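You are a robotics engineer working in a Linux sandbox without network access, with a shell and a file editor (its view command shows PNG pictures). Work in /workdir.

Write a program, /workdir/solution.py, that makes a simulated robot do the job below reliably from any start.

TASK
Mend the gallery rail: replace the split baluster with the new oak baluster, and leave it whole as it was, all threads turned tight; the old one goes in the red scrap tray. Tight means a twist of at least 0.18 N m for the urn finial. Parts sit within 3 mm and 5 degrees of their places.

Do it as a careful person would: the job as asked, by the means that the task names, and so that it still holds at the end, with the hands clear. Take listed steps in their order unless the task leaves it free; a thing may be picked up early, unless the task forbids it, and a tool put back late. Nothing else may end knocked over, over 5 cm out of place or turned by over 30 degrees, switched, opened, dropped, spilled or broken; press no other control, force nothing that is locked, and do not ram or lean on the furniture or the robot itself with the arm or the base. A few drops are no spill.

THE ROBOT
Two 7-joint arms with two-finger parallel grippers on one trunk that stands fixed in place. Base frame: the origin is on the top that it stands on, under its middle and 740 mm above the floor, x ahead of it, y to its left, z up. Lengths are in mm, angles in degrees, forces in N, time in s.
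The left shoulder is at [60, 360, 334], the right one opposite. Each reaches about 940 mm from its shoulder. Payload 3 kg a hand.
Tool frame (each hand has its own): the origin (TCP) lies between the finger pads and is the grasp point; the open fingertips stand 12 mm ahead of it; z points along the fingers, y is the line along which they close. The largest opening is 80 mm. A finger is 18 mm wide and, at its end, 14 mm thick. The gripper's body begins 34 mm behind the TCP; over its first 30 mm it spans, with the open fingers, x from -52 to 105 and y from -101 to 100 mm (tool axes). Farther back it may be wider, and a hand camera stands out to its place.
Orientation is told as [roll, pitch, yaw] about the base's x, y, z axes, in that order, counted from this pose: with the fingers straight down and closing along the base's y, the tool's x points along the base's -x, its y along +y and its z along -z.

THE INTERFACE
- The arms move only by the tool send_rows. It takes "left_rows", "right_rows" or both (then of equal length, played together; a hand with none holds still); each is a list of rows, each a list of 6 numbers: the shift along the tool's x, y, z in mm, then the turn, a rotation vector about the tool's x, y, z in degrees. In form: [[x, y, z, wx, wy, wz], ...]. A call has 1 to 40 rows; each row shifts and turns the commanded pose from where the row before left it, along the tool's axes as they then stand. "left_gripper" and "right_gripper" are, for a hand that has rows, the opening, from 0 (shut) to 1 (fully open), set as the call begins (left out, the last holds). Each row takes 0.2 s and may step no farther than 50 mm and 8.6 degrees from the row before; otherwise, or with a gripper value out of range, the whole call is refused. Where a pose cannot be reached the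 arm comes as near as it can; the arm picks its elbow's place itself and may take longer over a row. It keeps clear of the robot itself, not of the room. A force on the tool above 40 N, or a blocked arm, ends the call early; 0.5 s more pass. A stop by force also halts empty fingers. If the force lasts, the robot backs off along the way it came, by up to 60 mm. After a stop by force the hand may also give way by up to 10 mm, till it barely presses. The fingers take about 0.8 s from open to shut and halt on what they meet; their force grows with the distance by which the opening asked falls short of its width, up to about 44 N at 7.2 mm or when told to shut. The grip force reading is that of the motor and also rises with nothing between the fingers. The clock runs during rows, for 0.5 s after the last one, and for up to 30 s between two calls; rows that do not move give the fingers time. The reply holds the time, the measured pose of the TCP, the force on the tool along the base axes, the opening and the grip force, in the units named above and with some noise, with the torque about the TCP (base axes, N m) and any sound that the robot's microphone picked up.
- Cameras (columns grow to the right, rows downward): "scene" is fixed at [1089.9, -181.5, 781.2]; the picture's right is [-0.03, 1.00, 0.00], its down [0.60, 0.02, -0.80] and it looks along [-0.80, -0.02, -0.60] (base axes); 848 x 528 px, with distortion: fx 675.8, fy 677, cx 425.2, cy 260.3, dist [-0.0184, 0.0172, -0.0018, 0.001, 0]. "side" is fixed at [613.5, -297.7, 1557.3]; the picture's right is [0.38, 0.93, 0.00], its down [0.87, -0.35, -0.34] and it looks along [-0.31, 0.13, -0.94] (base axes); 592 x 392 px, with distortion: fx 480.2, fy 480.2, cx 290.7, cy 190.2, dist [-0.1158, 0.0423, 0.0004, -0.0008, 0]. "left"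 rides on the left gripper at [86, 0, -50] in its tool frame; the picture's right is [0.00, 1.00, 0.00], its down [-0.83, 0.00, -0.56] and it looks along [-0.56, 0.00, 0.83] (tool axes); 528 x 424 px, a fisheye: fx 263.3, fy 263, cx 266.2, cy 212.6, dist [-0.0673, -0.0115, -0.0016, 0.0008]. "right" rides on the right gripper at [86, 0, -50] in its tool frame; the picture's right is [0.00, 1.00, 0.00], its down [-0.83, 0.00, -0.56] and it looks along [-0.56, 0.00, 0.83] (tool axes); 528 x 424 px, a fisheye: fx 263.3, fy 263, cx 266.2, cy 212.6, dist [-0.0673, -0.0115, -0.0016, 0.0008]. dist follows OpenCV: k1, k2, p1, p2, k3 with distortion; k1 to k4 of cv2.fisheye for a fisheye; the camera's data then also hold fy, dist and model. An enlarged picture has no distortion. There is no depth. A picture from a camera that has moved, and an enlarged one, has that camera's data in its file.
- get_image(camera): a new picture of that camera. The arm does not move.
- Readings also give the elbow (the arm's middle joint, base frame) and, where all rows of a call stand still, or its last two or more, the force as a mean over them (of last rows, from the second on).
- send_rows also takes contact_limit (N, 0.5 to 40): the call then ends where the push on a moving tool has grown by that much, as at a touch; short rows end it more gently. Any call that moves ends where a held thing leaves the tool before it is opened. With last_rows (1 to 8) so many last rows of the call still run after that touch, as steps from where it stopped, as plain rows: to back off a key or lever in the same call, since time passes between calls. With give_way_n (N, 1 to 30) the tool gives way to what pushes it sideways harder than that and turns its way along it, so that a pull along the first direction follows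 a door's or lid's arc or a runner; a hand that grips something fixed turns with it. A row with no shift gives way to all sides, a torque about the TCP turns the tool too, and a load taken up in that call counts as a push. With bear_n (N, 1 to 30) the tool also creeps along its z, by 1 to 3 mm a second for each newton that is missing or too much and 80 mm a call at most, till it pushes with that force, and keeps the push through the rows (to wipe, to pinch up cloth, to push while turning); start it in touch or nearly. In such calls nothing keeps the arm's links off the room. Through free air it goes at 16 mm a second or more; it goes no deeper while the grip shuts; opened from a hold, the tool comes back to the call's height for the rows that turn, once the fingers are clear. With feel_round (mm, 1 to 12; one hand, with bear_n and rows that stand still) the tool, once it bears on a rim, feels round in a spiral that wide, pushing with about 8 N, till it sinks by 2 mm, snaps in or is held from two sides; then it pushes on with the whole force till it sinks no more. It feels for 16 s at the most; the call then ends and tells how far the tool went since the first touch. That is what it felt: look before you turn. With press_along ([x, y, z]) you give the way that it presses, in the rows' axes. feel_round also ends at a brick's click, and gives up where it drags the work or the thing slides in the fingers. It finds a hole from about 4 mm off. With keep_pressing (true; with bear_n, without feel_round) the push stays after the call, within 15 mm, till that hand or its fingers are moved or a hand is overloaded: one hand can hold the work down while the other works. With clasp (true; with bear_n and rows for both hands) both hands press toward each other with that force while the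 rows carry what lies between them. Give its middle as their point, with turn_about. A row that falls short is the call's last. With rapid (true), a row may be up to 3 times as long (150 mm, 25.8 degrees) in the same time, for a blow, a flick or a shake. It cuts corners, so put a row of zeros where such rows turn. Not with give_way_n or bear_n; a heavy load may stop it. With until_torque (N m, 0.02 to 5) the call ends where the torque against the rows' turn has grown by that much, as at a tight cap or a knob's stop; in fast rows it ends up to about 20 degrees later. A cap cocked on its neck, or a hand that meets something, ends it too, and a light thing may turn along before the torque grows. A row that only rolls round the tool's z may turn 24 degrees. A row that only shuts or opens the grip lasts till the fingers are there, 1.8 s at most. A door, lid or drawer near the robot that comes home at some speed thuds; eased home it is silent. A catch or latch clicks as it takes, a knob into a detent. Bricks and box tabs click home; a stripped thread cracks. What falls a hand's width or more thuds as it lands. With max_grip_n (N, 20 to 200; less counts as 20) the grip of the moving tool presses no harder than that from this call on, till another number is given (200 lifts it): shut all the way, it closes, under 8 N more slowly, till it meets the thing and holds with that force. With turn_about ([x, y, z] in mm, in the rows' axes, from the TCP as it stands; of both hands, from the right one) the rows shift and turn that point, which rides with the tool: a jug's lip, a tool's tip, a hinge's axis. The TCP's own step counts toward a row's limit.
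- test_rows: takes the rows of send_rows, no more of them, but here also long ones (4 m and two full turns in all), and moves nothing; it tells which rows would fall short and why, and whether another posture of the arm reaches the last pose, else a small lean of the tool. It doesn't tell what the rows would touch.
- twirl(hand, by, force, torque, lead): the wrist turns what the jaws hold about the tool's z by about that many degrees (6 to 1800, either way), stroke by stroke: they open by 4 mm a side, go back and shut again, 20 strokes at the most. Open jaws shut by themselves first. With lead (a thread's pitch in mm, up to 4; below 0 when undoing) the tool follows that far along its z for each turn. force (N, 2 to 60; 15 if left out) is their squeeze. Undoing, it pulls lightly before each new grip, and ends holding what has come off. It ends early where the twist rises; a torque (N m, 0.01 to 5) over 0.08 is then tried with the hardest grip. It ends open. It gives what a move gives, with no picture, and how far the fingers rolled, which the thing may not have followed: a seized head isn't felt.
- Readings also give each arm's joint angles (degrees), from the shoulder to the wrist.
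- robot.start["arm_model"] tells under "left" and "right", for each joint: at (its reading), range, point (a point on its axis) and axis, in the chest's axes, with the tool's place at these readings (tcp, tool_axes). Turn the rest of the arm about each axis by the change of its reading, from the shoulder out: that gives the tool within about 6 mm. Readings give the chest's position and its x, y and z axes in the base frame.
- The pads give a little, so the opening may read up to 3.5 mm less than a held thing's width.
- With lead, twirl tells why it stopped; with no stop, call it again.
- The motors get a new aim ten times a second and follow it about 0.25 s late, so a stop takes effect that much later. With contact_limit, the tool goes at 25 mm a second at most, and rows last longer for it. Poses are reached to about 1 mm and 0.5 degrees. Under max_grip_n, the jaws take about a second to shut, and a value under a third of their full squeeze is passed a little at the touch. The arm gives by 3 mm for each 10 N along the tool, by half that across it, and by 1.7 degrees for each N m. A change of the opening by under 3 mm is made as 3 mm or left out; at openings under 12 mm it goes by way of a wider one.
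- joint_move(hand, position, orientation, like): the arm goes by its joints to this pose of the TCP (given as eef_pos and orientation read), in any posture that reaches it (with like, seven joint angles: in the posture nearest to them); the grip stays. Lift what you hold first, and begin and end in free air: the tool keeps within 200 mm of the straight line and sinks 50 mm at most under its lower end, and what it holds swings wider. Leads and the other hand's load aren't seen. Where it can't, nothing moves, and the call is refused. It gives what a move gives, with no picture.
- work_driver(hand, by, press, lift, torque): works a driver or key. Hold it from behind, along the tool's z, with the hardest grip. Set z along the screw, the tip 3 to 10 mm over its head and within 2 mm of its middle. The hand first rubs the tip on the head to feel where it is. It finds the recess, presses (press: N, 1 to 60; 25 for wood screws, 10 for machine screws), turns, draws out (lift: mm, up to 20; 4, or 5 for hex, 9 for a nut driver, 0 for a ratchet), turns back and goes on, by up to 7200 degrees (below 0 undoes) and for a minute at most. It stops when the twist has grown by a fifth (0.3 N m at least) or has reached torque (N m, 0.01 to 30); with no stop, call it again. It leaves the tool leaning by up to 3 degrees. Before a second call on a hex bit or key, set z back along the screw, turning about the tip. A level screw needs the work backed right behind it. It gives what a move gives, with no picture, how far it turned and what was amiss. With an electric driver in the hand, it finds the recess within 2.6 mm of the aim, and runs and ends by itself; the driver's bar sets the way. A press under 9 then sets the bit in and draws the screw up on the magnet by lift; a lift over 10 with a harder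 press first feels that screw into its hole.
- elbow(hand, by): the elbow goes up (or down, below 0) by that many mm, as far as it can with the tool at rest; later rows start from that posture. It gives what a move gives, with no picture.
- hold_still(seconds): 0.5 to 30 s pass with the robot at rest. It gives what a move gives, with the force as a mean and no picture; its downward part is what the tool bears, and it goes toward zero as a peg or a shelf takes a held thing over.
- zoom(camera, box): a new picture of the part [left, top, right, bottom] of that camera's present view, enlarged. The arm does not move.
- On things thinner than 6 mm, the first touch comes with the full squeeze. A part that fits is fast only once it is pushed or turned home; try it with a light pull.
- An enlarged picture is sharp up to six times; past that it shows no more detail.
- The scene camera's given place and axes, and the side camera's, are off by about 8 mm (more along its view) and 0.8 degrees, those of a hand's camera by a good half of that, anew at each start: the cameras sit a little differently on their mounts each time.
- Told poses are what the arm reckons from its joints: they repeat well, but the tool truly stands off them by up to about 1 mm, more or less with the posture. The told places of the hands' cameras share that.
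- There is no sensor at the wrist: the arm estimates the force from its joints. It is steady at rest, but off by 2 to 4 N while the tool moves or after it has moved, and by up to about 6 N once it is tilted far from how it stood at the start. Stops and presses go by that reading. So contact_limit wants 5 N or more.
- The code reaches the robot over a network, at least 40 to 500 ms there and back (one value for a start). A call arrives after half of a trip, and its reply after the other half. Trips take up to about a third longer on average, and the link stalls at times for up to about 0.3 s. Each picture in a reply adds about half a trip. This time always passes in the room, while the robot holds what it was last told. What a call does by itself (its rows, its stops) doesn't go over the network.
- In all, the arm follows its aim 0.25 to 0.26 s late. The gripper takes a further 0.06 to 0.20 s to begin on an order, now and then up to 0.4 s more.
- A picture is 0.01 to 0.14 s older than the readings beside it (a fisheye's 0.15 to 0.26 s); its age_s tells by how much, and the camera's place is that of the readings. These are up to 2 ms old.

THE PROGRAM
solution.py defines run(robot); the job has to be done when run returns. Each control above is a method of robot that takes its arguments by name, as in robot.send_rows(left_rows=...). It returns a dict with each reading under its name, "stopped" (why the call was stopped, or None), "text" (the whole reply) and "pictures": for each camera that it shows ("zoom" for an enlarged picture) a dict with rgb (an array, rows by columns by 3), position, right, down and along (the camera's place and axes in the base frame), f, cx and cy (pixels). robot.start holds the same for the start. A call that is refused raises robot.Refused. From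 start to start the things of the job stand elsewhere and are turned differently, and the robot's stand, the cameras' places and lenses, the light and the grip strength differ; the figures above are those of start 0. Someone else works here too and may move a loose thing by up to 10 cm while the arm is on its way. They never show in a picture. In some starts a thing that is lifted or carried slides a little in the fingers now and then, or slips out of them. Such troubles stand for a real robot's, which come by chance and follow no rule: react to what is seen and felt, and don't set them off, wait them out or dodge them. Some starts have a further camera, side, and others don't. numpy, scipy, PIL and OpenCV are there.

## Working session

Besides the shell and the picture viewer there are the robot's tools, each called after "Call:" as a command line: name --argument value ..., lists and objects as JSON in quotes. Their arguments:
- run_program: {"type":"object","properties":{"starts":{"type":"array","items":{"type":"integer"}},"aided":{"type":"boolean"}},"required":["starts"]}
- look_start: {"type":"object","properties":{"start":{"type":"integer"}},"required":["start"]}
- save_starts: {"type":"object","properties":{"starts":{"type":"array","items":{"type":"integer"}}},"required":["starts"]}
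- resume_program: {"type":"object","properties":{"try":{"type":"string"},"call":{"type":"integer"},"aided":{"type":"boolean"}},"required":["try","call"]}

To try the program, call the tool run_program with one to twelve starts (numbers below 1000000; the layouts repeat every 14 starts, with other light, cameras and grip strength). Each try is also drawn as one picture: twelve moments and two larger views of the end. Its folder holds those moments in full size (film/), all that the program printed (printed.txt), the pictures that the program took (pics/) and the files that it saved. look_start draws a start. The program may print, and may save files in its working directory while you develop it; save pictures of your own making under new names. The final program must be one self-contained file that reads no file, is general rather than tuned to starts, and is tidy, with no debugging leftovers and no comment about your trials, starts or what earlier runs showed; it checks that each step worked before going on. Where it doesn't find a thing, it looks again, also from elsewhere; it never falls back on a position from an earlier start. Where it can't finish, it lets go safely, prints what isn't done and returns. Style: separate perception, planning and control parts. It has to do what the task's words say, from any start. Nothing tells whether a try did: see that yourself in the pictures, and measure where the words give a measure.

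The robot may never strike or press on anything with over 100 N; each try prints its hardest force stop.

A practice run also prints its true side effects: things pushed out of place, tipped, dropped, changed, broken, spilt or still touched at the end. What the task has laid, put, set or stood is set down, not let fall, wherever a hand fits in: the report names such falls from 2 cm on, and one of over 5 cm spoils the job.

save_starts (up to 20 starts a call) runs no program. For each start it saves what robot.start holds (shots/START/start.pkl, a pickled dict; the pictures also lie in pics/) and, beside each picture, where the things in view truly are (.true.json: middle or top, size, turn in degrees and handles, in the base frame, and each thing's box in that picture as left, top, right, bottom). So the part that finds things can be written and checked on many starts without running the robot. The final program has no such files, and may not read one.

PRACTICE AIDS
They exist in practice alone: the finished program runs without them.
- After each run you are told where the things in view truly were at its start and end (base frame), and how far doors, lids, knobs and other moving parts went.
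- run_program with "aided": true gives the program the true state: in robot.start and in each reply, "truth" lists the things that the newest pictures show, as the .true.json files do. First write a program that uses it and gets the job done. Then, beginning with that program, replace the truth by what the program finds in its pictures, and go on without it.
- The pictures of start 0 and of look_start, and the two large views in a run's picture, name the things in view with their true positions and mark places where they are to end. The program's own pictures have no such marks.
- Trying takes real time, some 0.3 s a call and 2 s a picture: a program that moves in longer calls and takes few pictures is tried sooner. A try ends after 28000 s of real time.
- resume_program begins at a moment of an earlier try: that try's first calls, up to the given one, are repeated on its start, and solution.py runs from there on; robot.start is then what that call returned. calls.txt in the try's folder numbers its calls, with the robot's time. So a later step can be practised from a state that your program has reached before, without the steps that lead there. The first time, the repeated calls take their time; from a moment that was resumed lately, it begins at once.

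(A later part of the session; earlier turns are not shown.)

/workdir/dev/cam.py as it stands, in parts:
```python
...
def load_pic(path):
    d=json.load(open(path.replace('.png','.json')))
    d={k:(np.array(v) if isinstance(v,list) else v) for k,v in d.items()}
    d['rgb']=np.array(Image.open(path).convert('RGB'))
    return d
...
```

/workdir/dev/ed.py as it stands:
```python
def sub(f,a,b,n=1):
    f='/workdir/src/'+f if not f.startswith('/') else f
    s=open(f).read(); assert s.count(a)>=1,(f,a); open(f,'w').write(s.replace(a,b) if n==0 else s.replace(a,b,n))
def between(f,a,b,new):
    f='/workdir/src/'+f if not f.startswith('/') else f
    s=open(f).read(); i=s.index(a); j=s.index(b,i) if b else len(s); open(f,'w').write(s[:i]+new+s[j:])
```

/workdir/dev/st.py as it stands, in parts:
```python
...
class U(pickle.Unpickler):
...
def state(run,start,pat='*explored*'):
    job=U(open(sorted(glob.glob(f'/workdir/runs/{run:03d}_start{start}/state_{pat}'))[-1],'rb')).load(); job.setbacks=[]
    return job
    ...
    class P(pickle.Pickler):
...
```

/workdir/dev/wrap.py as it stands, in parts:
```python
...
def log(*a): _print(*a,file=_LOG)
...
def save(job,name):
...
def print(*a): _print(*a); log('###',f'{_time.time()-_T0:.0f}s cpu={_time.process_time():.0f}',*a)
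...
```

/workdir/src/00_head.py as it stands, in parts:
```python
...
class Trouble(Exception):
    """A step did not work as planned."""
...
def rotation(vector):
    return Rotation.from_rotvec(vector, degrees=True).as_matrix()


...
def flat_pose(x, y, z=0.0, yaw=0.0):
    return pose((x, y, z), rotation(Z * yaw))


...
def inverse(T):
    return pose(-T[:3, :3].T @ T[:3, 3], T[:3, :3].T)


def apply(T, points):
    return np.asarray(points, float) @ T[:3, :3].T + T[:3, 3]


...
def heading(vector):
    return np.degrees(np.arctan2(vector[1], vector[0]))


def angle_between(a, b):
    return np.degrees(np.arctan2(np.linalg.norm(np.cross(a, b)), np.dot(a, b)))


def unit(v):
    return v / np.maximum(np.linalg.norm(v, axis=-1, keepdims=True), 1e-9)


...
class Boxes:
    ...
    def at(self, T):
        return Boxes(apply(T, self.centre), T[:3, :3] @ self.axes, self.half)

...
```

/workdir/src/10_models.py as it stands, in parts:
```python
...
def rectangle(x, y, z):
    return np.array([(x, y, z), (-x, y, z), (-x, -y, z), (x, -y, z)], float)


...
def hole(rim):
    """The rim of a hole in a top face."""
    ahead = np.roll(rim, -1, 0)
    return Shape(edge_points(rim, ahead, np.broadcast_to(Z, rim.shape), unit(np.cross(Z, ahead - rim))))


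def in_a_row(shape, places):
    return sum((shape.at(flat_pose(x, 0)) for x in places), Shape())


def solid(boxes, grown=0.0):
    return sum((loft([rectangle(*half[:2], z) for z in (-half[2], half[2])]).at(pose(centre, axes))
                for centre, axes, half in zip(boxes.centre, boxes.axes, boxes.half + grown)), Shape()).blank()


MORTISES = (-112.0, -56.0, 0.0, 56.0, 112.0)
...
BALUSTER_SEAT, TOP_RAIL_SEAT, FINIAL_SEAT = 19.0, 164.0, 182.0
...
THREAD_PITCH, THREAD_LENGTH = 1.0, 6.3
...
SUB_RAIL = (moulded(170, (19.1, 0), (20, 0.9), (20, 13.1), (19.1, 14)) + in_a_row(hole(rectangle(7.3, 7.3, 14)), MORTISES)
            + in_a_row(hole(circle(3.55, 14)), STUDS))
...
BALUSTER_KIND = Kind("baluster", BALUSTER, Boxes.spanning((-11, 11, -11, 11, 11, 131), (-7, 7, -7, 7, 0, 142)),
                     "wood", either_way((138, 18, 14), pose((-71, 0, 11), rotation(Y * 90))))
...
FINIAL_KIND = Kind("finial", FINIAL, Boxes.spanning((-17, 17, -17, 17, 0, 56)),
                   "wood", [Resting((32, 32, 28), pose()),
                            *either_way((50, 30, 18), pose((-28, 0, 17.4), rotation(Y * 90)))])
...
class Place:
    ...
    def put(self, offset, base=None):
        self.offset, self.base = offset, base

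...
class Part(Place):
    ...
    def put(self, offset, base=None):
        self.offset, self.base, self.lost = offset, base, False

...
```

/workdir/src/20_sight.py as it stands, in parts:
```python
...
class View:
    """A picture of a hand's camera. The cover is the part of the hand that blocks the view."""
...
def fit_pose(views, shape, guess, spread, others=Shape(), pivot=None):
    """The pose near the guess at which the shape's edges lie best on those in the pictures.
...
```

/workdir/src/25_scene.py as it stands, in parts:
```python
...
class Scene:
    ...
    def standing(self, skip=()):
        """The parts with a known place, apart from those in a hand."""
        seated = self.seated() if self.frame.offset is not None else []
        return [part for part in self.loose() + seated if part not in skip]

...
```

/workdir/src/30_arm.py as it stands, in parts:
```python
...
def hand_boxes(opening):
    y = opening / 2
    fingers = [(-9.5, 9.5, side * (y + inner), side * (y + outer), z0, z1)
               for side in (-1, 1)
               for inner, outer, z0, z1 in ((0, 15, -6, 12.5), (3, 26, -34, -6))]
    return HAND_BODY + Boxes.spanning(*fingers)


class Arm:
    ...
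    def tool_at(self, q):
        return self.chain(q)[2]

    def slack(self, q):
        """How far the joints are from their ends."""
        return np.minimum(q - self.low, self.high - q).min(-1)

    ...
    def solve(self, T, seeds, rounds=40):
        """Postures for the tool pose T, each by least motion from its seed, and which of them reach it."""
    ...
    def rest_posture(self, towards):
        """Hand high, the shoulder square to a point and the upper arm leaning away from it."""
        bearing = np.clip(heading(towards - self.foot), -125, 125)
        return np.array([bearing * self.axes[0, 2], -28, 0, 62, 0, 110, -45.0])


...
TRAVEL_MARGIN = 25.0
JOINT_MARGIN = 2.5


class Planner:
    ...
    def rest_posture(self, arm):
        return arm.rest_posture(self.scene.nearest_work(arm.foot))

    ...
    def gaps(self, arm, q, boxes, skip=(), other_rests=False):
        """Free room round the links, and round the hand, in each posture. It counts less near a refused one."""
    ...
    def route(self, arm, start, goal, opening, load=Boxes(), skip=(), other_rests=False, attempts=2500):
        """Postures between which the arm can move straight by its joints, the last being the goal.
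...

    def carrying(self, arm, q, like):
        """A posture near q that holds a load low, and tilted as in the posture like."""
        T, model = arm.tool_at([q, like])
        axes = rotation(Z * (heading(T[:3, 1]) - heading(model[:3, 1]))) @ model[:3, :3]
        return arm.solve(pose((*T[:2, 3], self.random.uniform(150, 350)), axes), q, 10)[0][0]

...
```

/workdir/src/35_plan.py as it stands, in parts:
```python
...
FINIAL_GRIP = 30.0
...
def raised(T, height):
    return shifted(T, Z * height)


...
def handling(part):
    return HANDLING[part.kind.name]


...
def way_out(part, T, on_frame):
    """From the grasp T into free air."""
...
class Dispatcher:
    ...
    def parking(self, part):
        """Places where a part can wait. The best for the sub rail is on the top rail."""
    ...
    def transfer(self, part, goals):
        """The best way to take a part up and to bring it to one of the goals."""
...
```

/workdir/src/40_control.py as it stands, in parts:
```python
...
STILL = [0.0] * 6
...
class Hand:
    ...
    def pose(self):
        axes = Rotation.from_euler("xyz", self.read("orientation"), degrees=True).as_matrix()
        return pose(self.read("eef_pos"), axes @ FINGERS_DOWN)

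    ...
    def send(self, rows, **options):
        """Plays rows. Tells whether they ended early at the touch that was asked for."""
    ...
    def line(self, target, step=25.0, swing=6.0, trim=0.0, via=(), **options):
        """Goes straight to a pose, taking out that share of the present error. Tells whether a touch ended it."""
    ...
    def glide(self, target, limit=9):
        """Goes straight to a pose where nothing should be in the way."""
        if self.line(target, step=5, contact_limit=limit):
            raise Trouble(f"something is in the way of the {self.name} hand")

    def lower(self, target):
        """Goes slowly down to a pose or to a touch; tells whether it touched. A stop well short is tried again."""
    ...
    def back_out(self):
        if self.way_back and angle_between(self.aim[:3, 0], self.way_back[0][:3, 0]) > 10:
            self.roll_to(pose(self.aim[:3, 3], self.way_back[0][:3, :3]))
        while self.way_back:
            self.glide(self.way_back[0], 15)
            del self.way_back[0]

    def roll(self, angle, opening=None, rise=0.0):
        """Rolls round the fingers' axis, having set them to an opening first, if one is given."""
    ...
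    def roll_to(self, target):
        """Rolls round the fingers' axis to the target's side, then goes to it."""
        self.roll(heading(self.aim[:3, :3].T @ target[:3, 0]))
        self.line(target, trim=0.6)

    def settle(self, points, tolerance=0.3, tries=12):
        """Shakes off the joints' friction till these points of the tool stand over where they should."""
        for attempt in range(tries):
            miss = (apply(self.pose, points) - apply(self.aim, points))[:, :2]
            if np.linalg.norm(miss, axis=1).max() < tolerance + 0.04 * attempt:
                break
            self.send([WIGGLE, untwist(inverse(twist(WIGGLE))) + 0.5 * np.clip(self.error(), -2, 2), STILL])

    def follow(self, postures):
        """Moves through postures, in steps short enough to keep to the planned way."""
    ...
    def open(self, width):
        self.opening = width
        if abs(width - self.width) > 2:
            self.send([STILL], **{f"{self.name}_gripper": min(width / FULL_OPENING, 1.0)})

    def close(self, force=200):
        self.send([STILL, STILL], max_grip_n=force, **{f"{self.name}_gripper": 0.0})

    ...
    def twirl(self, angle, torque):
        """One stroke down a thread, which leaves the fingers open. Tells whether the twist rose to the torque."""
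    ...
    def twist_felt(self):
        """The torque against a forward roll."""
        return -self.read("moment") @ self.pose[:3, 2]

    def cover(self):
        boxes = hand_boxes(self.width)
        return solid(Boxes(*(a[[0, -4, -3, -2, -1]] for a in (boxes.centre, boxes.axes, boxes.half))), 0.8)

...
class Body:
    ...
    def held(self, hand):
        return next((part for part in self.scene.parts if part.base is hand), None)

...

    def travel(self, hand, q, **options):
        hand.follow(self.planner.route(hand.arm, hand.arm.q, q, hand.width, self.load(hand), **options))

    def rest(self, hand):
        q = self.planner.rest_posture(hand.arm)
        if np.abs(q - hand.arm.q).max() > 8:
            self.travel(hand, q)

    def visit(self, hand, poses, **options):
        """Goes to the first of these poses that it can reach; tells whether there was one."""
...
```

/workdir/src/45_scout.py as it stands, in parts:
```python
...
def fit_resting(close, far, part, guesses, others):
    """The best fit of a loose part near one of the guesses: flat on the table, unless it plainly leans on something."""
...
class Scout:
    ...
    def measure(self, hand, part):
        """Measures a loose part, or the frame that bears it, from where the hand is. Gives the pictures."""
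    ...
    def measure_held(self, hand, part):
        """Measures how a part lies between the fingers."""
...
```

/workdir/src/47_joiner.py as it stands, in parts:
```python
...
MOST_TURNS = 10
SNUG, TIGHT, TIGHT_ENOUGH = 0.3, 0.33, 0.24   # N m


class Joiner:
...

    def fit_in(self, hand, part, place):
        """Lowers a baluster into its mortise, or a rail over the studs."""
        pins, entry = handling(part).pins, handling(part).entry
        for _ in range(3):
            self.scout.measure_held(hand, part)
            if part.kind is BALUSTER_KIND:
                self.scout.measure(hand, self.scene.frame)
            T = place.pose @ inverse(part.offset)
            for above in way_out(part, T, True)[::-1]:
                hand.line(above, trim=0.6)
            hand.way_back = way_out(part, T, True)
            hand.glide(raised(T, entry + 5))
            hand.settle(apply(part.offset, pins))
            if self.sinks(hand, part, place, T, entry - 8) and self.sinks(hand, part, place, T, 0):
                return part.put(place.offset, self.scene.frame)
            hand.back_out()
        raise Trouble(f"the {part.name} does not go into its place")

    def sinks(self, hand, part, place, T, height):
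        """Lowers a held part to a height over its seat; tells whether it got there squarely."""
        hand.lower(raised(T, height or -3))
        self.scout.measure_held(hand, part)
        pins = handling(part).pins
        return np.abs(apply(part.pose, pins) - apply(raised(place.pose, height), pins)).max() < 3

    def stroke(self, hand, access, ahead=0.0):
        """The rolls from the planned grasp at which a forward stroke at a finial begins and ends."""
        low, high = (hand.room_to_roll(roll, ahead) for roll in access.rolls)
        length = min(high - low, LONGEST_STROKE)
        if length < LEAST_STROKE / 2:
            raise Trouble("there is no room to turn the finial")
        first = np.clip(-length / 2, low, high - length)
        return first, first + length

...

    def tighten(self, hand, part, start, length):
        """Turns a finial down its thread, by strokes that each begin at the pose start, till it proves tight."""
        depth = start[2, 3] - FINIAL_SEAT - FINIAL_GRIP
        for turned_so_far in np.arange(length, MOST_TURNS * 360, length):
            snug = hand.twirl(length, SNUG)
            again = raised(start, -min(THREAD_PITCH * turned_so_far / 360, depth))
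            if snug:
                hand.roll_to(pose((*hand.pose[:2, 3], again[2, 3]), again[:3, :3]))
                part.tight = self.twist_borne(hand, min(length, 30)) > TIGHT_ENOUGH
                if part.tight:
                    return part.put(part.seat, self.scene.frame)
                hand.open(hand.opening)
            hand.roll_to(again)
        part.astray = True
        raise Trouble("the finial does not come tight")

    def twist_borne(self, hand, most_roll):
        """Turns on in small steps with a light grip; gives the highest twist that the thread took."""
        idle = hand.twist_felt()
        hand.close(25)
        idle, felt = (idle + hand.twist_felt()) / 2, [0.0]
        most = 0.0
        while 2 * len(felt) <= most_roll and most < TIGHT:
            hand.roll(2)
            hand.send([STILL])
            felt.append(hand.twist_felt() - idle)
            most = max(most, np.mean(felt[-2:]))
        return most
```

```bash
cd /workdir/dev; cat > /tmp/e.py <<'E'
from ed import *
f='47_joiner.py'
sub(f,'SNUG, TIGHT, TIGHT_ENOUGH = 0.3, 0.33, 0.24   # N m\n','''SNUG, TIGHT = 0.3, 0.22   # N m
NUDGES = [flat_pose(x, y, 0, yaw) for x, y, yaw in (
    (0, 0, 0), (1.3, 0, 0), (-1.3, 0, 0), (0, 1.2, 0), (0, -1.2, 0), (0, 0, 0.4), (0, 0, -0.4), (2.5, 0, 0), (-2.5, 0, 0))]
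''')
between(f,'    def fit_in(self','    def stroke(self','''    def fit_in(self, hand, part, place):
        """Lowers a baluster into its mortise, or a rail over the studs. After a miss it aims a little aside."""
        pins, entry = handling(part).pins, handling(part).entry
        for nudge in NUDGES:
            self.scout.measure_held(hand, part)
            if part.kind is BALUSTER_KIND:
                self.scout.measure(hand, self.scene.frame)
            seat = place.pose @ nudge
            T = seat @ inverse(part.offset)
            for above in way_out(part, T, True)[::-1]:
                hand.line(above, trim=0.6)
            hand.way_back = way_out(part, T, True)
            hand.glide(raised(T, entry + 5))
            hand.settle(apply(part.offset, pins))
            if self.sinks(hand, part, seat, T, entry - 8) and self.sinks(hand, part, seat, T, 0):
                return part.put(place.offset, self.scene.frame)
            hand.back_out()
        raise Trouble(f"the {part.name} does not go into its place")

    def sinks(self, hand, part, seat, T, height):
        """Lowers a held part to a height over its seat; tells whether it got there squarely."""
        hand.lower(raised(T, height or -4.5))
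        self.scout.measure_held(hand, part)
        pins = handling(part).pins
        return np.abs(apply(part.pose, pins) - apply(raised(seat, height), pins)).max() < 3

''')
between(f,'    def tighten(self',None,'''    def tighten(self, hand, part, start, length):
        """Turns a finial down its thread, by strokes that each begin at the pose start, till it proves tight."""
        depth, idle = start[2, 3] - FINIAL_SEAT - FINIAL_GRIP, []
        for turned_so_far in np.arange(length, MOST_TURNS * 360, length):
            snug = hand.twirl(length, SNUG)
            idle.append(hand.twist_felt())
            if snug:
                start = pose((*hand.pose[:2, 3], start[2, 3]), start[:3, :3])
            again = raised(start, -min(THREAD_PITCH * turned_so_far / 360, depth))
            hand.roll_to(again)
            idle.append(hand.twist_felt())
            if snug:
                part.tight = self.bears_twist(hand, np.mean(idle), min(length, 24))
                if part.tight:
                    return part.put(part.seat, self.scene.frame)
                hand.open(hand.opening)
                hand.roll_to(again)
        part.astray = True
        raise Trouble("the finial does not come tight")

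    def bears_twist(self, hand, idle, most_roll):
        """Turns on in small steps, with a grip that slips before the thread can strip; tells whether it stays tight.

        idle: what the twist reads with open fingers
        """
        hand.close(30)
        felt = []
        for _ in range(int(most_roll / 2)):
            hand.roll(2)
            felt.append(hand.twist_felt())
            hand.send([STILL])
            felt.append(hand.twist_felt())
            if len(felt) >= 12 and np.mean(felt[-8:]) - idle > TIGHT:
                return True
        return False
''')
sub('30_arm.py','    def carrying(self, arm, q, like):','''    def steadied(self, arm, way, opening, load):
        """The same way in short steps, with the fingers kept straight down as far as there is room for that."""
        boxes, steps = hand_boxes(opening) + load, []
        for a, b in zip([arm.q, *way], way):
            length = np.linalg.norm(np.diff(arm.tool_at(np.linspace(a, b, 12))[:, :3, 3], axis=0), axis=1).sum()
            steps += list(np.linspace(a, b, int(length / CARRY_STEP) + 2)[1:])
        righted = 0.0
        for index, q in enumerate(steps[:-1]):
            T, least = arm.tool_at(q)[0], min(*self.gaps(arm, q, boxes), TRAVEL_MARGIN) - 4
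            tilt = angle_between(T[:3, 2], -Z)
            for righted in np.linspace(min(tilt, righted + 8), 0, 5):
                level = pose(T[:3, 3], rotation(unit(np.cross(T[:3, 2], -Z)) * righted) @ T[:3, :3])
                (better,), (reached,) = arm.solve(level, q, 10)
                if reached and arm.slack(better) > JOINT_MARGIN and min(self.gaps(arm, better, boxes)) > least:
                    steps[index] = better
                    break
        return steps

    def carrying(self, arm, q, like):''')
sub('30_arm.py','JOINT_MARGIN = 2.5\n','JOINT_MARGIN = 2.5\nCARRY_STEP = 30.0\n')
between('40_control.py','    def travel(self','    def rest(self','''    def travel(self, hand, q, **options):
        """Goes to a posture. A finial that hangs from the fingers is carried gently, and kept upright."""
        part, load = self.held(hand), self.load(hand)
        way = self.planner.route(hand.arm, hand.arm.q, q, hand.width, load, **options)
        if part and part.kind is FINIAL_KIND and angle_between(part.offset[:3, 2], -Z) < 10:
            way = self.planner.steadied(hand.arm, way, hand.width, load)
        hand.follow(way)

''')
E
PYTHONPATH=. python3 /tmp/e.py; sed -n 60,95p ../src/30_arm.py; cat lib.py dry.py; ls ../runs/031_start37/pics | sed -n '/^50[0-9]/p;/^51/p' | grep png | tr '\n' ' '
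```

```text
    def tool_at(self, q):
        return self.chain(q)[2]

    def slack(self, q):
        """How far the joints are from their ends."""
        return np.minimum(q - self.low, self.high - q).min(-1)

    def may_reach(self, poses):
        """A quick test by the distance from the shoulder to the point above the hand."""
        span = np.linalg.norm([apply(T, -Z * 207) - self.points[1] for T in poses], axis=1)
        return span.min() > 170 and span.max() < 800

    def solve(self, T, seeds, rounds=40):
        """Postures for the tool pose T, each by least motion from its seed, and which of them reach it."""
        q = np.array(seeds, float, ndmin=2)
        for _ in range(rounds):
            points, axes, tool = self.chain(q)
            spin = Rotation.from_matrix(T[:3, :3] @ tool[:, :3, :3].transpose(0, 2, 1)).as_rotvec()
            error = np.c_[(T[:3, 3] - tool[:, :3, 3]) / 300, spin]
            size = np.linalg.norm(error, axis=1)
            if size.max() < 1e-4:
                break
            J = np.concatenate([np.cross(axes, tool[:, None, :3, 3] - points) / 300, axes], 2)
            H = J.transpose(0, 2, 1) @ J + (1e-5 + 0.05 * size ** 2)[:, None, None] * np.eye(6)
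            q = np.clip(q + np.degrees(J @ np.linalg.solve(H, error[..., None]))[..., 0], self.low, self.high)
        return q, size < 1e-3

    def spheres(self, q):
        """Centres and radii of spheres that cover the links, and the tool's pose."""
        points, axes, tool = self.chain(q)
        S, E, W = points[:, 1], points[:, 3], points[:, 4]
        a2, a4, a6 = (self.mirror * axes[:, i] for i in (1, 3, 5))
        upper = unit(points[:, 2] - S)
        fore = axes[:, 4] * np.sign((axes[:, 4] * (W - E)).sum(1))[:, None]
        tcp, z = tool[:, :3, 3], tool[:, :3, 2]
import glob,sys,json,pickle,time
import numpy as np, cv2
from PIL import Image
sys.path.insert(0,'/workdir/dev')
from mont import mont
from cam import load_pic, rect
np.set_printoptions(suppress=True,linewidth=200,precision=2)
exec(''.join(open(f).read() for f in sorted(glob.glob('/workdir/src/*.py'))))
def overlay(view,shape,others=Shape(),gamma=.7,scale=1,most=1500):
    im=(255*(view.rgb/255.)**gamma).astype('u1')
    if scale!=1: im=cv2.resize(im,None,fx=scale,fy=scale,interpolation=cv2.INTER_CUBIC)
    e=view.visible_edges(shape,others,most)
    for u,v in (view.project(e[:,0])[0]+.5)*scale-.5:
        cv2.circle(im,(int(round(u*16)),int(round(v*16))),8,(0,255,0),-1,cv2.LINE_AA,4)
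    return im
def pic(run,n): return load_pic(glob.glob(f'/workdir/runs/{run:03d}_*/pics/{n:03d}_*.png')[0])
from st import *
def dry(job,tag):
    sc,d,P=job.scene,job.dispatcher,job.body.planner; extra=[]
    for a in P.arms.values(): a.q=P.rest_posture(a)
    def move(part,goals):
        t0=time.process_time()
        try: t=d.transfer(part,goals)
        except Trouble: out.append('RELAY'); t=d.transfer(part,d.stopovers(part,goals))
        arm=t.arm; o=P.other(arm); o.q=P.rest_posture(o)
        w=P.route(arm,arm.q,t.pick.postures[0],opening_for(part,t.grasp))
        w2=P.route(arm,t.pick.postures[-1],t.drop.postures[-1],handling(part).width,part.kind.boxes.at(inverse(t.grasp)),[part])
        st=int(np.ptp((t.pick if part.base else t.drop).rolls)) if part.kind is FINIAL_KIND else ''
        pl=t.drop.place
        if pl.base is sc.frame: part.put(pl.offset,sc.frame); part.tight=True
        else: part.put(pl.pose); extra.append(part.kind.boxes.at(part.pose))
        arm.q=t.drop.postures[1]
        out.append(f"{part.name[:5]}:{arm.name[0]} {t.pick.score:.1f}/{t.drop.score:.1f} w{len(w)},{len(w2)} {st} {time.process_time()-t0:.0f}s".replace('np.int64',''))
    job.move=move; job.inspected=True; out=[]; t0=time.process_time()
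    while (s:=job.next_step()) and len(out)<20:
        try: s[1]()
        except Trouble as e: out.append(f'FAIL {s[0]}: {e}'); del job.move; dump(job,f'/tmp/fail{tag}.pkl'); break
    print(tag,f'cpu {time.process_time()-t0:.0f}',' | '.join(out),flush=True)
    cv2.imwrite(f'/workdir/dev/view/dry{tag}.png',draw(sc,extra)[...,::-1])
def layout(n):
    have={0:20,2:20,1:21,4:21,5:21,6:21,7:21,8:21,11:21}; have.update({int(k):int(v) for k,v in json.load(open('/workdir/dev/have.json')).items()})
    job=state(have[n],n)
    upgrade(job)
    job.scout.views=[]
    for a in job.body.planner.arms.values(): a.trails=deque(maxlen=8); a.refused=np.zeros((0,7))
    return job
if __name__=='__main__':
    for n in map(int,sys.argv[1:]): dry(layout(n),n)
505_left.png 506_zoom.png 507_zoom.png 512_left.png 513_zoom.png 514_zoom.png 518_left.png 
```

```bash
cd /workdir/dev; cat > /tmp/t3.py <<'E'
from st import *
for run,start in ((31,40),(31,39),(30,29),(30,32),(31,38)):
    job=state(run,start); sc,d,P=job.scene,job.dispatcher,job.body.planner
    for a in P.arms.values(): a.q=P.rest_posture(a)
    for part in sc.finials:
        t=d.transfer(part,d.parking(part)); arm=t.arm; load=part.kind.boxes.at(inverse(t.grasp))
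        pl=t.drop.place.pose; part.put(pose((0,0,-900)))
        arm.q=t.pick.postures[-1]
        w=P.route(arm,arm.q,t.drop.postures[-1],34,load); t0=time.process_time(); s=P.steadied(arm,w,34,load)
        tilt=lambda W:max(angle_between(T[:3,2],-Z) for a,b in zip([arm.q,*W],W) for T in arm.tool_at(np.linspace(a,b,9)))
        print(start,len(w),len(s),'tilt %.0f -> %.0f'%(tilt(w),tilt(s)),'jump %.0f'%np.abs(np.diff([arm.q,*s],axis=0)).max(),'%.1fs'%(time.process_time()-t0),flush=True)
        part.put(pl); arm.q=P.rest_posture(arm)
E
OMP_NUM_THREADS=1 PYTHONPATH=.:$PYTHONPATH python3 /tmp/t3.py; python3 -c "
from PIL import Image
a=[Image.open('/workdir/runs/031_start37/pics/'+n).resize((500,500) if 'zoom' in n else (622,500)) for n in ('505_left.png','506_zoom.png','507_zoom.png')]
m=Image.new('RGB',(1622,500)); x=0
for i in a: m.paste(i,(x,0)); x+=i.width
m.save('/tmp/m.png')"
```

```text
40 5 31 tilt 9 -> 0 jump 10 0.2s
40 5 15 tilt 1 -> 0 jump 21 0.1s
39 5 13 tilt 9 -> 1 jump 14 0.0s
39 3 22 tilt 30 -> 23 jump 132 0.2s
29 6 17 tilt 12 -> 0 jump 15 0.1s
29 4 9 tilt 1 -> 0 jump 4 0.0s
32 3 28 tilt 10 -> 0 jump 6 0.1s
32 3 9 tilt 1 -> 0 jump 5 0.0s
38 5 14 tilt 2 -> 0 jump 6 0.1s
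38 2 10 tilt 0 -> 0 jump 5 0.1s
```

View /tmp/m.png

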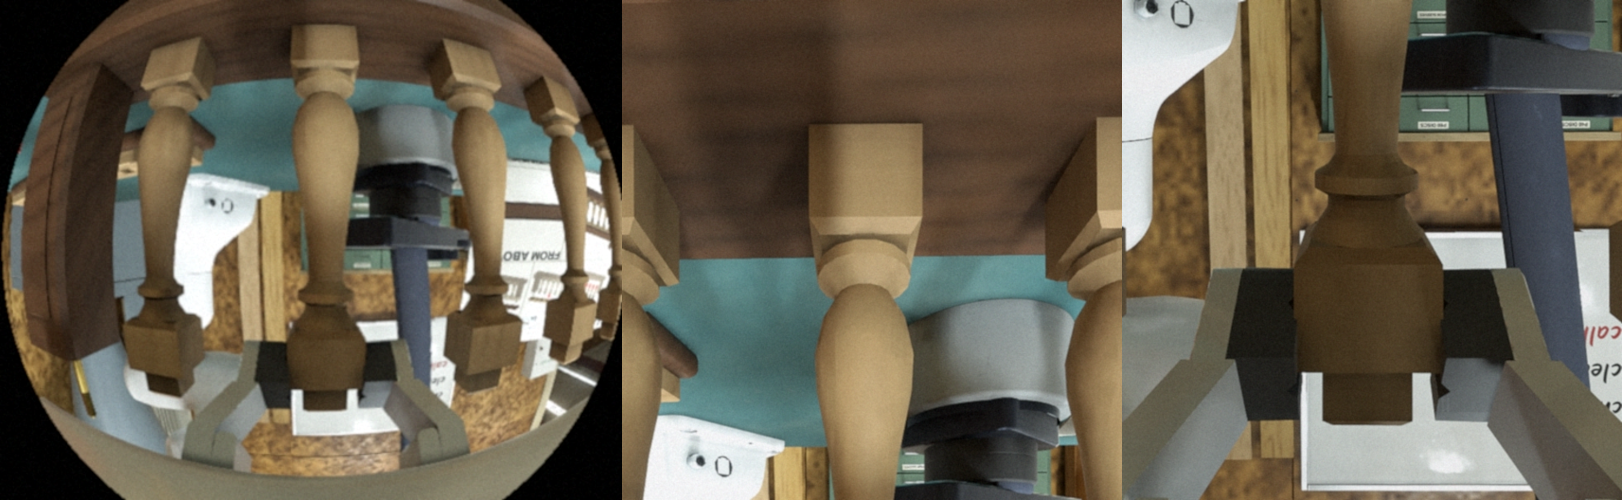

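```bash
cd /workdir/runs/031_start37; ls state_* | tr '\n' ' '; echo; grep -n "SAVED\|TROUBLE" log.txt | cut -c1-100 | tail -32; awk '/^#50[0-9] /' log.txt | cut -c1-120; sed -n '500,510p' calls.txt | cut -c1-100
```

```text
state_0065_explored.pkl state_0191_take-off-the-finial.pkl state_0265_take-off-the-top-rail.pkl state_0335_take-off-the-sub-rail.pkl state_0375_scrap-the-split-baluster.pkl state_0425_fit-the-new-baluster.pkl state_0473_fit-the-sub-rail.pkl state_0501_find-the-sub-rail.pkl state_0658_find-the-sub-rail.pkl state_0813_find-the-sub-rail.pkl state_0975_find-the-sub-rail.pkl state_1157_find-the-sub-rail.pkl state_1316_find-the-sub-rail.pkl 
120:=== SAVED 65 explored
267:=== SAVED 191 take-off-the-finial
361:=== SAVED 265 take-off-the-top-rail
459:=== SAVED 335 take-off-the-sub-rail
519:=== SAVED 375 scrap-the-split-baluster
589:=== SAVED 425 fit-the-new-baluster
666:=== SAVED 473 fit-the-sub-rail
701:   TROUBLE the right hand was stopped: stopped in row 16 (right hand): the held thing left the t
705:=== SAVED 501 find-the-sub-rail
903:   TROUBLE the sub rail was not found
905:=== SAVED 658 find-the-sub-rail
1098:   TROUBLE the sub rail was not found
1100:=== SAVED 813 find-the-sub-rail
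1300:   TROUBLE the sub rail was not found
1302:=== SAVED 975 find-the-sub-rail
1519:   TROUBLE the sub rail was not found
1521:=== SAVED 1157 find-the-sub-rail
1717:   TROUBLE the sub rail was not found
1719:=== SAVED 1316 find-the-sub-rail
1931:   TROUBLE the sub rail was not found
#500 790s send_rows r rows=1:[0.0, 0.0, 0.0, 0.0, 0.0, 0.0] gripper=0.8 t=781.3 p=[260.4,259.5,113.3] o=[-0.2,12.2,50.0]
#501 790s send_rows r rows=1:[0.5, -0.0, -0.1, -0.1, -0.1, -0.1] contact_limit=15 t=782.1 p=[260.4,259.5,113.3] o=[-0.2,
#502 792s joint_move r  t=785.1 p=[228.3,210.4,313.5] o=[5.9,9.1,60.7] F=[0.4,-1.5,-2.4] M=[-0.06,0.05,-0.13] w=63.7/0.1
#503 793s joint_move r  t=786.6 p=[173.2,105.4,463.0] o=[8.6,4.1,72.0] F=[0.6,0.8,-2.3] M=[-0.15,0.02,-0.11] w=63.7/0.1 
#504 793s joint_move r  t=788.1 p=[103.6,-28.2,542.8] o=[8.0,-1.1,83.3] F=[-0.5,0.4,-0.9] M=[-0.03,-0.04,-0.06] w=63.7/0
#505 794s joint_move r  t=789.7 p=[54.0,-14.4,726.4] o=[-3.4,-16.1,115.4] F=[0.4,-0.2,-2.0] M=[-0.09,0.08,0.01] w=63.7/0
#506 794s joint_move r  t=791.3 p=[27.1,-52.1,876.1] o=[-21.9,-24.0,145.6] F=[0.4,-0.6,-2.5] M=[0.08,0.02,-0.03] w=63.7/
#507 795s joint_move r  t=792.1 p=[6.7,-73.7,890.5] o=[-24.1,-24.9,151.6] F=[0.8,0.0,-1.5] M=[0.01,0.12,0.08] w=63.7/0.2
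#508 795s joint_move r  t=793.0 p=[-37.8,-115.2,900.2] o=[-27.2,-24.4,162.8] F=[2.7,-1.1,-1.5] M=[0.2,0.21,0.16] w=63.7/
#509 796s joint_move l  t=795.5 p=[302.2,118.1,779.5] o=[24.3,-2.4,-136.3] F=[-0.1,-1.3,2.2] M=[0.13,0.23,0.19] w=31.2/0
500 781.3 s send_rows
501 782.1 s send_rows
502 785.1 s joint_move
503 786.6 s joint_move
504 788.1 s joint_move
505 789.7 s joint_move
506 791.3 s joint_move
507 792.1 s joint_move
508 793.0 s joint_move
509 795.5 s joint_move
510 797.2 s joint_move
```

```bash
cd /workdir/dev; cat >> st.py <<'E'
def run_views(run,start,job,lo,hi):
    """(call, is_zoom, View) for the picture calls lo..hi of a run"""
    import re
    d=f'/workdir/runs/{run:03d}_start{start}'
    calls=[l.split() for l in open(d+'/log.txt') if re.match(r'#\d+ \S+ (get_image|zoom) [lr]',l)]
    files=sorted((f for f in glob.glob(d+'/pics/*.png') if not os.path.basename(f).startswith('000')),key=lambda f:int(os.path.basename(f).split('_')[0]))
    assert len(calls)==len(files),(len(calls),len(files))
    out=[]
    for c,f in zip(calls,files):
        n=int(c[0][1:])
        if lo<=n<=hi:
            hand=job.body.hands[{'l':'left','r':'right'}[c[3]]]; v=View(load_pic(f),hand.mount,hand.cover()); v.file=f; out.append((n,c[2]=='zoom',v))
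    return out
E
cat > /tmp/v2.py <<'E'
from st import *
j=state(31,37,'0501*'); V=run_views(31,37,j,501,660); print([(n,'z' if z else '') for n,z,v in V])
sc=j.scene; print(sc.top_rail.pose[:3,3],heading(sc.top_rail.pose[:3,0]))
ims=[cv2.resize(v.rgb,(int(v.width*420/v.height),420)) for n,z,v in V[:7]]
row=lambda a:np.hstack(a)
a,b=row(ims[:3]),row(ims[3:7]); w=max(a.shape[1],b.shape[1]); pad=lambda x:np.pad(x,((0,0),(0,w-x.shape[1]),(0,0)))
Image.fromarray(np.vstack([pad(a),pad(b)])).save('/tmp/m.png')
E
PYTHONPATH=.:$PYTHONPATH python3 /tmp/v2.py; sed -n 705,790p ../runs/031_start37/log.txt | grep -v "joint_move\|>>\|send_rows" | cut -c1-150 | head -40
```

```text
[(513, ''), (517, ''), (521, ''), (525, ''), (529, 'z'), (530, 'z'), (533, 'z'), (534, 'z'), (537, 'z'), (538, 'z'), (542, ''), (547, ''), (553, ''), (564, ''), (570, 'z'), (571, 'z'), (574, 'z'), (575, 'z'), (578, 'z'), (579, 'z'), (593, ''), (597, ''), (600, ''), (604, ''), (608, 'z'), (609, 'z'), (618, 'z'), (619, 'z'), (622, 'z'), (623, 'z'), (634, ''), (638, ''), (642, ''), (645, ''), (649, 'z'), (650, 'z'), (653, 'z'), (654, 'z'), (657, 'z'), (658, 'z')]
[260.04 259.35  -0.04] 50.034650786376275
=== SAVED 501 find-the-sub-rail
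### 790s cpu=162 Step: find the sub rail
#513 797s get_image l 
     TRUTH mortised[252,266,25]/50/0
#517 799s get_image l 
#521 800s get_image l 
#525 803s get_image l 
   fit121 recognise d=[-0.36 -7.65  0.01  0.   -0.    1.75] at=[245.45 274.62   0.01] yaw=49.75 m=0.59 n=381 sd=[0.99 0.19 0.05 0.05 0.05 0.1 ]
   fit122 recognise d=[13.6  -7.22  0.    0.   -0.01 -2.23] at=[234.06 261.27   0.  ] yaw=49.77 m=0.53 n=406 sd=[1.03 0.21 0.05 0.05 0.05 0.11]
   fit123 recognise d=[-4.   -8.53  0.    0.   -0.    1.72] at=[263.67 296.32   0.  ] yaw=49.72 m=0.47 n=464 sd=[0.91 0.21 0.05 0.05 0.05 0.12]
   fit124 recognise d=[ 7.62 -6.26  0.    0.   -0.    1.78] at=[204.75 226.47   0.  ] yaw=49.78 m=0.44 n=454 sd=[1.13 0.24 0.05 0.05 0.05 0.13]
#529 809s zoom l box=[133, 104, 282, 253]
#530 810s zoom l box=[256, 103, 404, 251]
   fit125 <genexpr> d=[ 9.86 -0.87  0.   -0.   -0.    0.08] at=[252.48 281.58   0.01] yaw=49.82 m=0.82 n=514 sd=[0.15 0.05 0.05 0.05 0.05 0.03]
#533 811s zoom l box=[133, 102, 285, 254]
#534 812s zoom l box=[257, 95, 408, 246]
   fit126 <genexpr> d=[ 6.06 -0.86  0.   -0.   -0.    0.07] at=[238.63 265.34   0.  ] yaw=49.85 m=0.82 n=476 sd=[0.23 0.05 0.05 0.05 0.05 0.03]
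#537 813s zoom l box=[128, 94, 280, 246]
#538 814s zoom l box=[254, 102, 404, 252]
   fit127 <genexpr> d=[-2.07 -0.75 -0.   -0.   -0.    0.1 ] at=[262.91 294.25   0.  ] yaw=49.82 m=0.69 n=539 sd=[0.3  0.05 0.05 0.05 0.05 0.04]
   fit128 fit_resting d=[-14.61  -8.12   5.63   6.33  -0.09   0.08] at=[260.67 279.7   15.61] yaw=49.79 m=0.60 n=1657 sd=[0.3  0.3  0.58 0.62 0.27 0.1
   fit129 <genexpr> d=[-0.39 -0.97  1.44 -0.81  0.41  0.19] at=[261.16 278.89  17.27] yaw=49.99 m=0.52 n=1211 sd=[0.18 0.33 0.49 0.36 0.22 0.11]
#542 816s get_image l 
#547 818s get_image l 
#553 824s get_image l 
#564 837s get_image l 
   fit130 recognise d=[-4.8  -2.82  0.    0.   -0.   -2.35] at=[244.26 279.48   0.  ] yaw=49.65 m=0.43 n=264 sd=[0.79 0.29 0.05 0.05 0.05 0.15]
   fit131 recognise d=[12.27 -4.57  0.    0.   -0.   -2.4 ] at=[276.15 316.86   0.  ] yaw=49.60 m=0.36 n=299 sd=[0.82 0.32 0.05 0.05 0.05 0.18]
   fit132 recognise d=[18.53 -3.52  0.01  0.   -0.   -2.29] at=[234.19 267.44   0.01] yaw=49.71 m=0.41 n=287 sd=[0.65 0.3  0.05 0.05 0.05 0.16]
   fit133 recognise d=[ 7.25 -2.74  0.    0.    0.   -2.45] at=[201.63 229.03   0.  ] yaw=49.55 m=0.30 n=366 sd=[0.95 0.34 0.05 0.05 0.05 0.19]
#570 842s zoom l box=[133, 102, 284, 253]
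#571 843s zoom l box=[256, 102, 405, 251]
```

View /tmp/m.png

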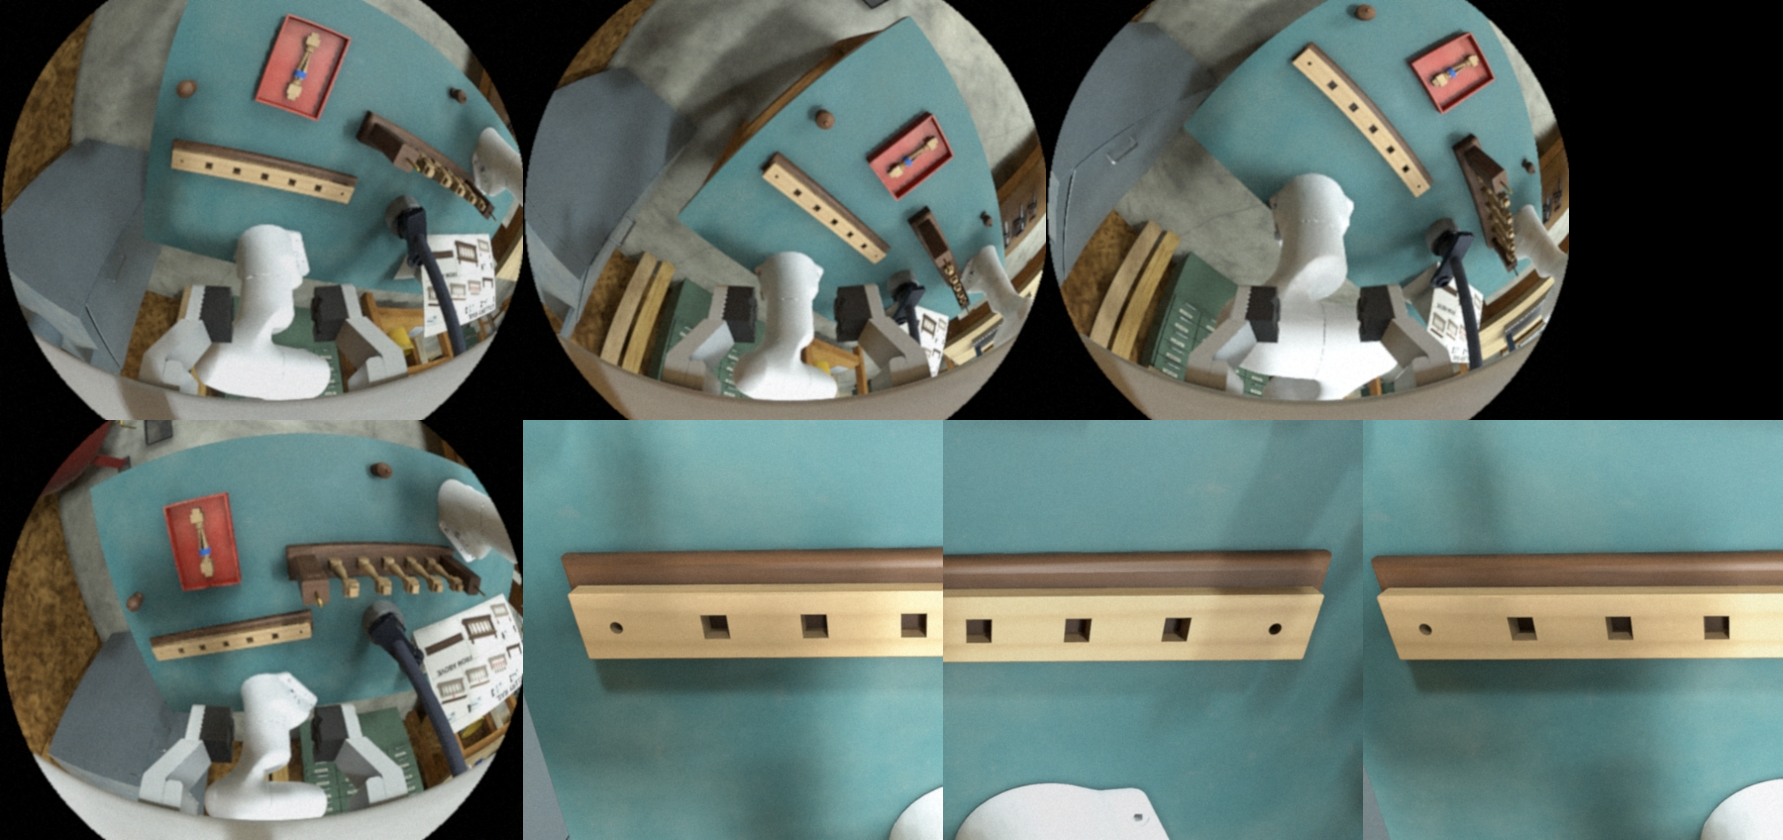

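```bash
cd /workdir/dev; cat > /tmp/v3.py <<'E'
from st import *
import re
HOLES=in_a_row(hole(rectangle(7.3, 7.3, 14)), MORTISES)
def test(run,start,pat,groups):
    j=state(run,start,pat); sc=j.scene; part=sc.sub_rail
    known=[o for o in sc.standing([part,sc.tray]) if not o.lost]
    others=solid(sc.boxes([o for o in sc.parts if o not in known]))
    stacked=raised(sc.top_rail.pose,18)
    for (a,b),(lo,hi) in groups:
        far=[v for n,z,v in run_views(run,start,j,a,b) if not z]; close=[v for n,z,v in run_views(run,start,j,lo,hi) if z]
        for off in ((0,0),(15,-8),(-20,12)):
            f=fit_pose(far,SUB_RAIL,stacked@flat_pose(*off),(15,10,.05,.05,.05,5),others)
            g=fit_resting(close,far,part,[f.pose],others) if close else f
            h=fit_pose(close,HOLES,g.pose,(1,1,.05,.05,.05,.3),others)
            print(run,start,lo,len(far),len(close),'far %.2f'%f.match,f.pose[:3,3],'close %.2f'%g.match,g.count,g.pose[:3,3],heading(g.pose[:3,0]).round(1),'holes %.2f'%h.match,h.count)
test(31,37,'0501*',[((513,525),(529,530)),((542,564),(570,571)),((593,604),(608,609))])
for run,start in ((30,28),(30,29),(31,36),(31,38)):
    p=os.path.basename(glob.glob(f'/workdir/runs/{run:03d}_start{start}/state*fit-the-top-rail*')[0]); n=int(p[6:10])
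    L=[l for l in open(f'/workdir/runs/{run:03d}_start{start}/log.txt') if re.match(r'#\d+ \S+ get_image',l) and int(l[1:].split()[0])>n]
    k=int(L[1][1:].split()[0]); test(run,start,p[6:],[((k,k),(k,k+3))])
E
sed -i 's/state(run,start,pat); sc/state(run,start,pat); sc/; s/p\[6:\]/p[6:]/' /tmp/v3.py; OMP_NUM_THREADS=1 PYTHONPATH=.:$PYTHONPATH python3 /tmp/v3.py
```

```text
31 37 529 4 2 far 0.68 [254.06 268.46  17.95] close 0.71 1488 [252.87 267.19  17.98] 49.8 holes 0.89 191
31 37 529 4 2 far 0.68 [254.07 268.47  17.95] close 0.71 1488 [252.87 267.19  17.98] 49.8 holes 0.89 191
31 37 529 4 2 far 0.68 [254.03 268.45  17.95] close 0.71 1488 [252.87 267.19  17.98] 49.8 holes 0.89 191
31 37 570 4 2 far 0.57 [254.94 266.78  17.95] close 0.71 1486 [252.87 267.28  17.98] 49.9 holes 0.89 192
31 37 570 4 2 far 0.57 [254.98 266.8   17.95] close 0.71 1486 [252.87 267.28  17.98] 49.9 holes 0.89 192
31 37 570 4 2 far 0.57 [254.88 266.74  17.95] close 0.71 1486 [252.87 267.28  17.98] 49.9 holes 0.89 192
31 37 608 4 2 far 0.76 [253.3  265.6   17.96] close 0.78 1440 [252.99 266.    17.91] 49.7 holes 0.94 185
31 37 608 4 2 far 0.76 [253.3  265.6   17.96] close 0.78 1440 [252.99 266.    17.91] 49.7 holes 0.94 185
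31 37 608 4 2 far 0.76 [253.28 265.58  17.96] close 0.78 1440 [252.99 266.    17.91] 49.7 holes 0.94 185
30 28 490 1 2 far 0.34 [262.1  246.3   17.97] close 0.51 1322 [267.18 259.    52.9 ] 55.1 holes 0.02 189
30 28 490 1 2 far 0.35 [262.11 246.31  17.97] close 0.51 1325 [267.23 259.06  52.88] 55.1 holes 0.02 189
30 28 490 1 2 far 0.34 [255.58 250.75  17.96] close 0.48 1319 [265.9  260.74  52.26] 55.1 holes 0.05 194
30 29 503 1 2 far 0.41 [259.44 266.15  17.98] close 0.44 1323 [268.79 278.37  50.54] 25.0 holes 0.06 187
30 29 503 1 2 far 0.40 [259.44 266.15  17.98] close 0.45 1339 [268.36 276.32  50.83] 24.9 holes 0.06 200
30 29 503 1 2 far 0.36 [246.52 260.28  17.98] close 0.47 1344 [245.92 266.34  53.54] 24.9 holes 0.05 203
31 36 490 1 2 far 0.40 [243.43 199.03  18.  ] close 0.53 1319 [233.11 190.62  53.54] 50.1 holes 0.07 187
31 36 490 1 2 far 0.40 [243.44 199.03  18.  ] close 0.53 1319 [233.1  190.62  53.56] 50.1 holes 0.07 188
31 36 490 1 2 far 0.36 [237.19 204.2   18.  ] close 0.46 1353 [250.64 209.52  51.1 ] 50.1 holes 0.05 203
31 38 620 1 2 far 0.39 [252.03 256.22  17.99] close 0.50 1106 [260.34 265.95  53.27] 35.1 holes 0.03 189
31 38 620 1 2 far 0.39 [252.05 256.22  17.99] close 0.54 1312 [261.21 267.82  53.87] 35.2 holes 0.03 187
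31 38 620 1 2 far 0.36 [248.13 261.94  17.98] close 0.52 1323 [260.98 267.35  51.84] 35.2 holes 0.06 186
```

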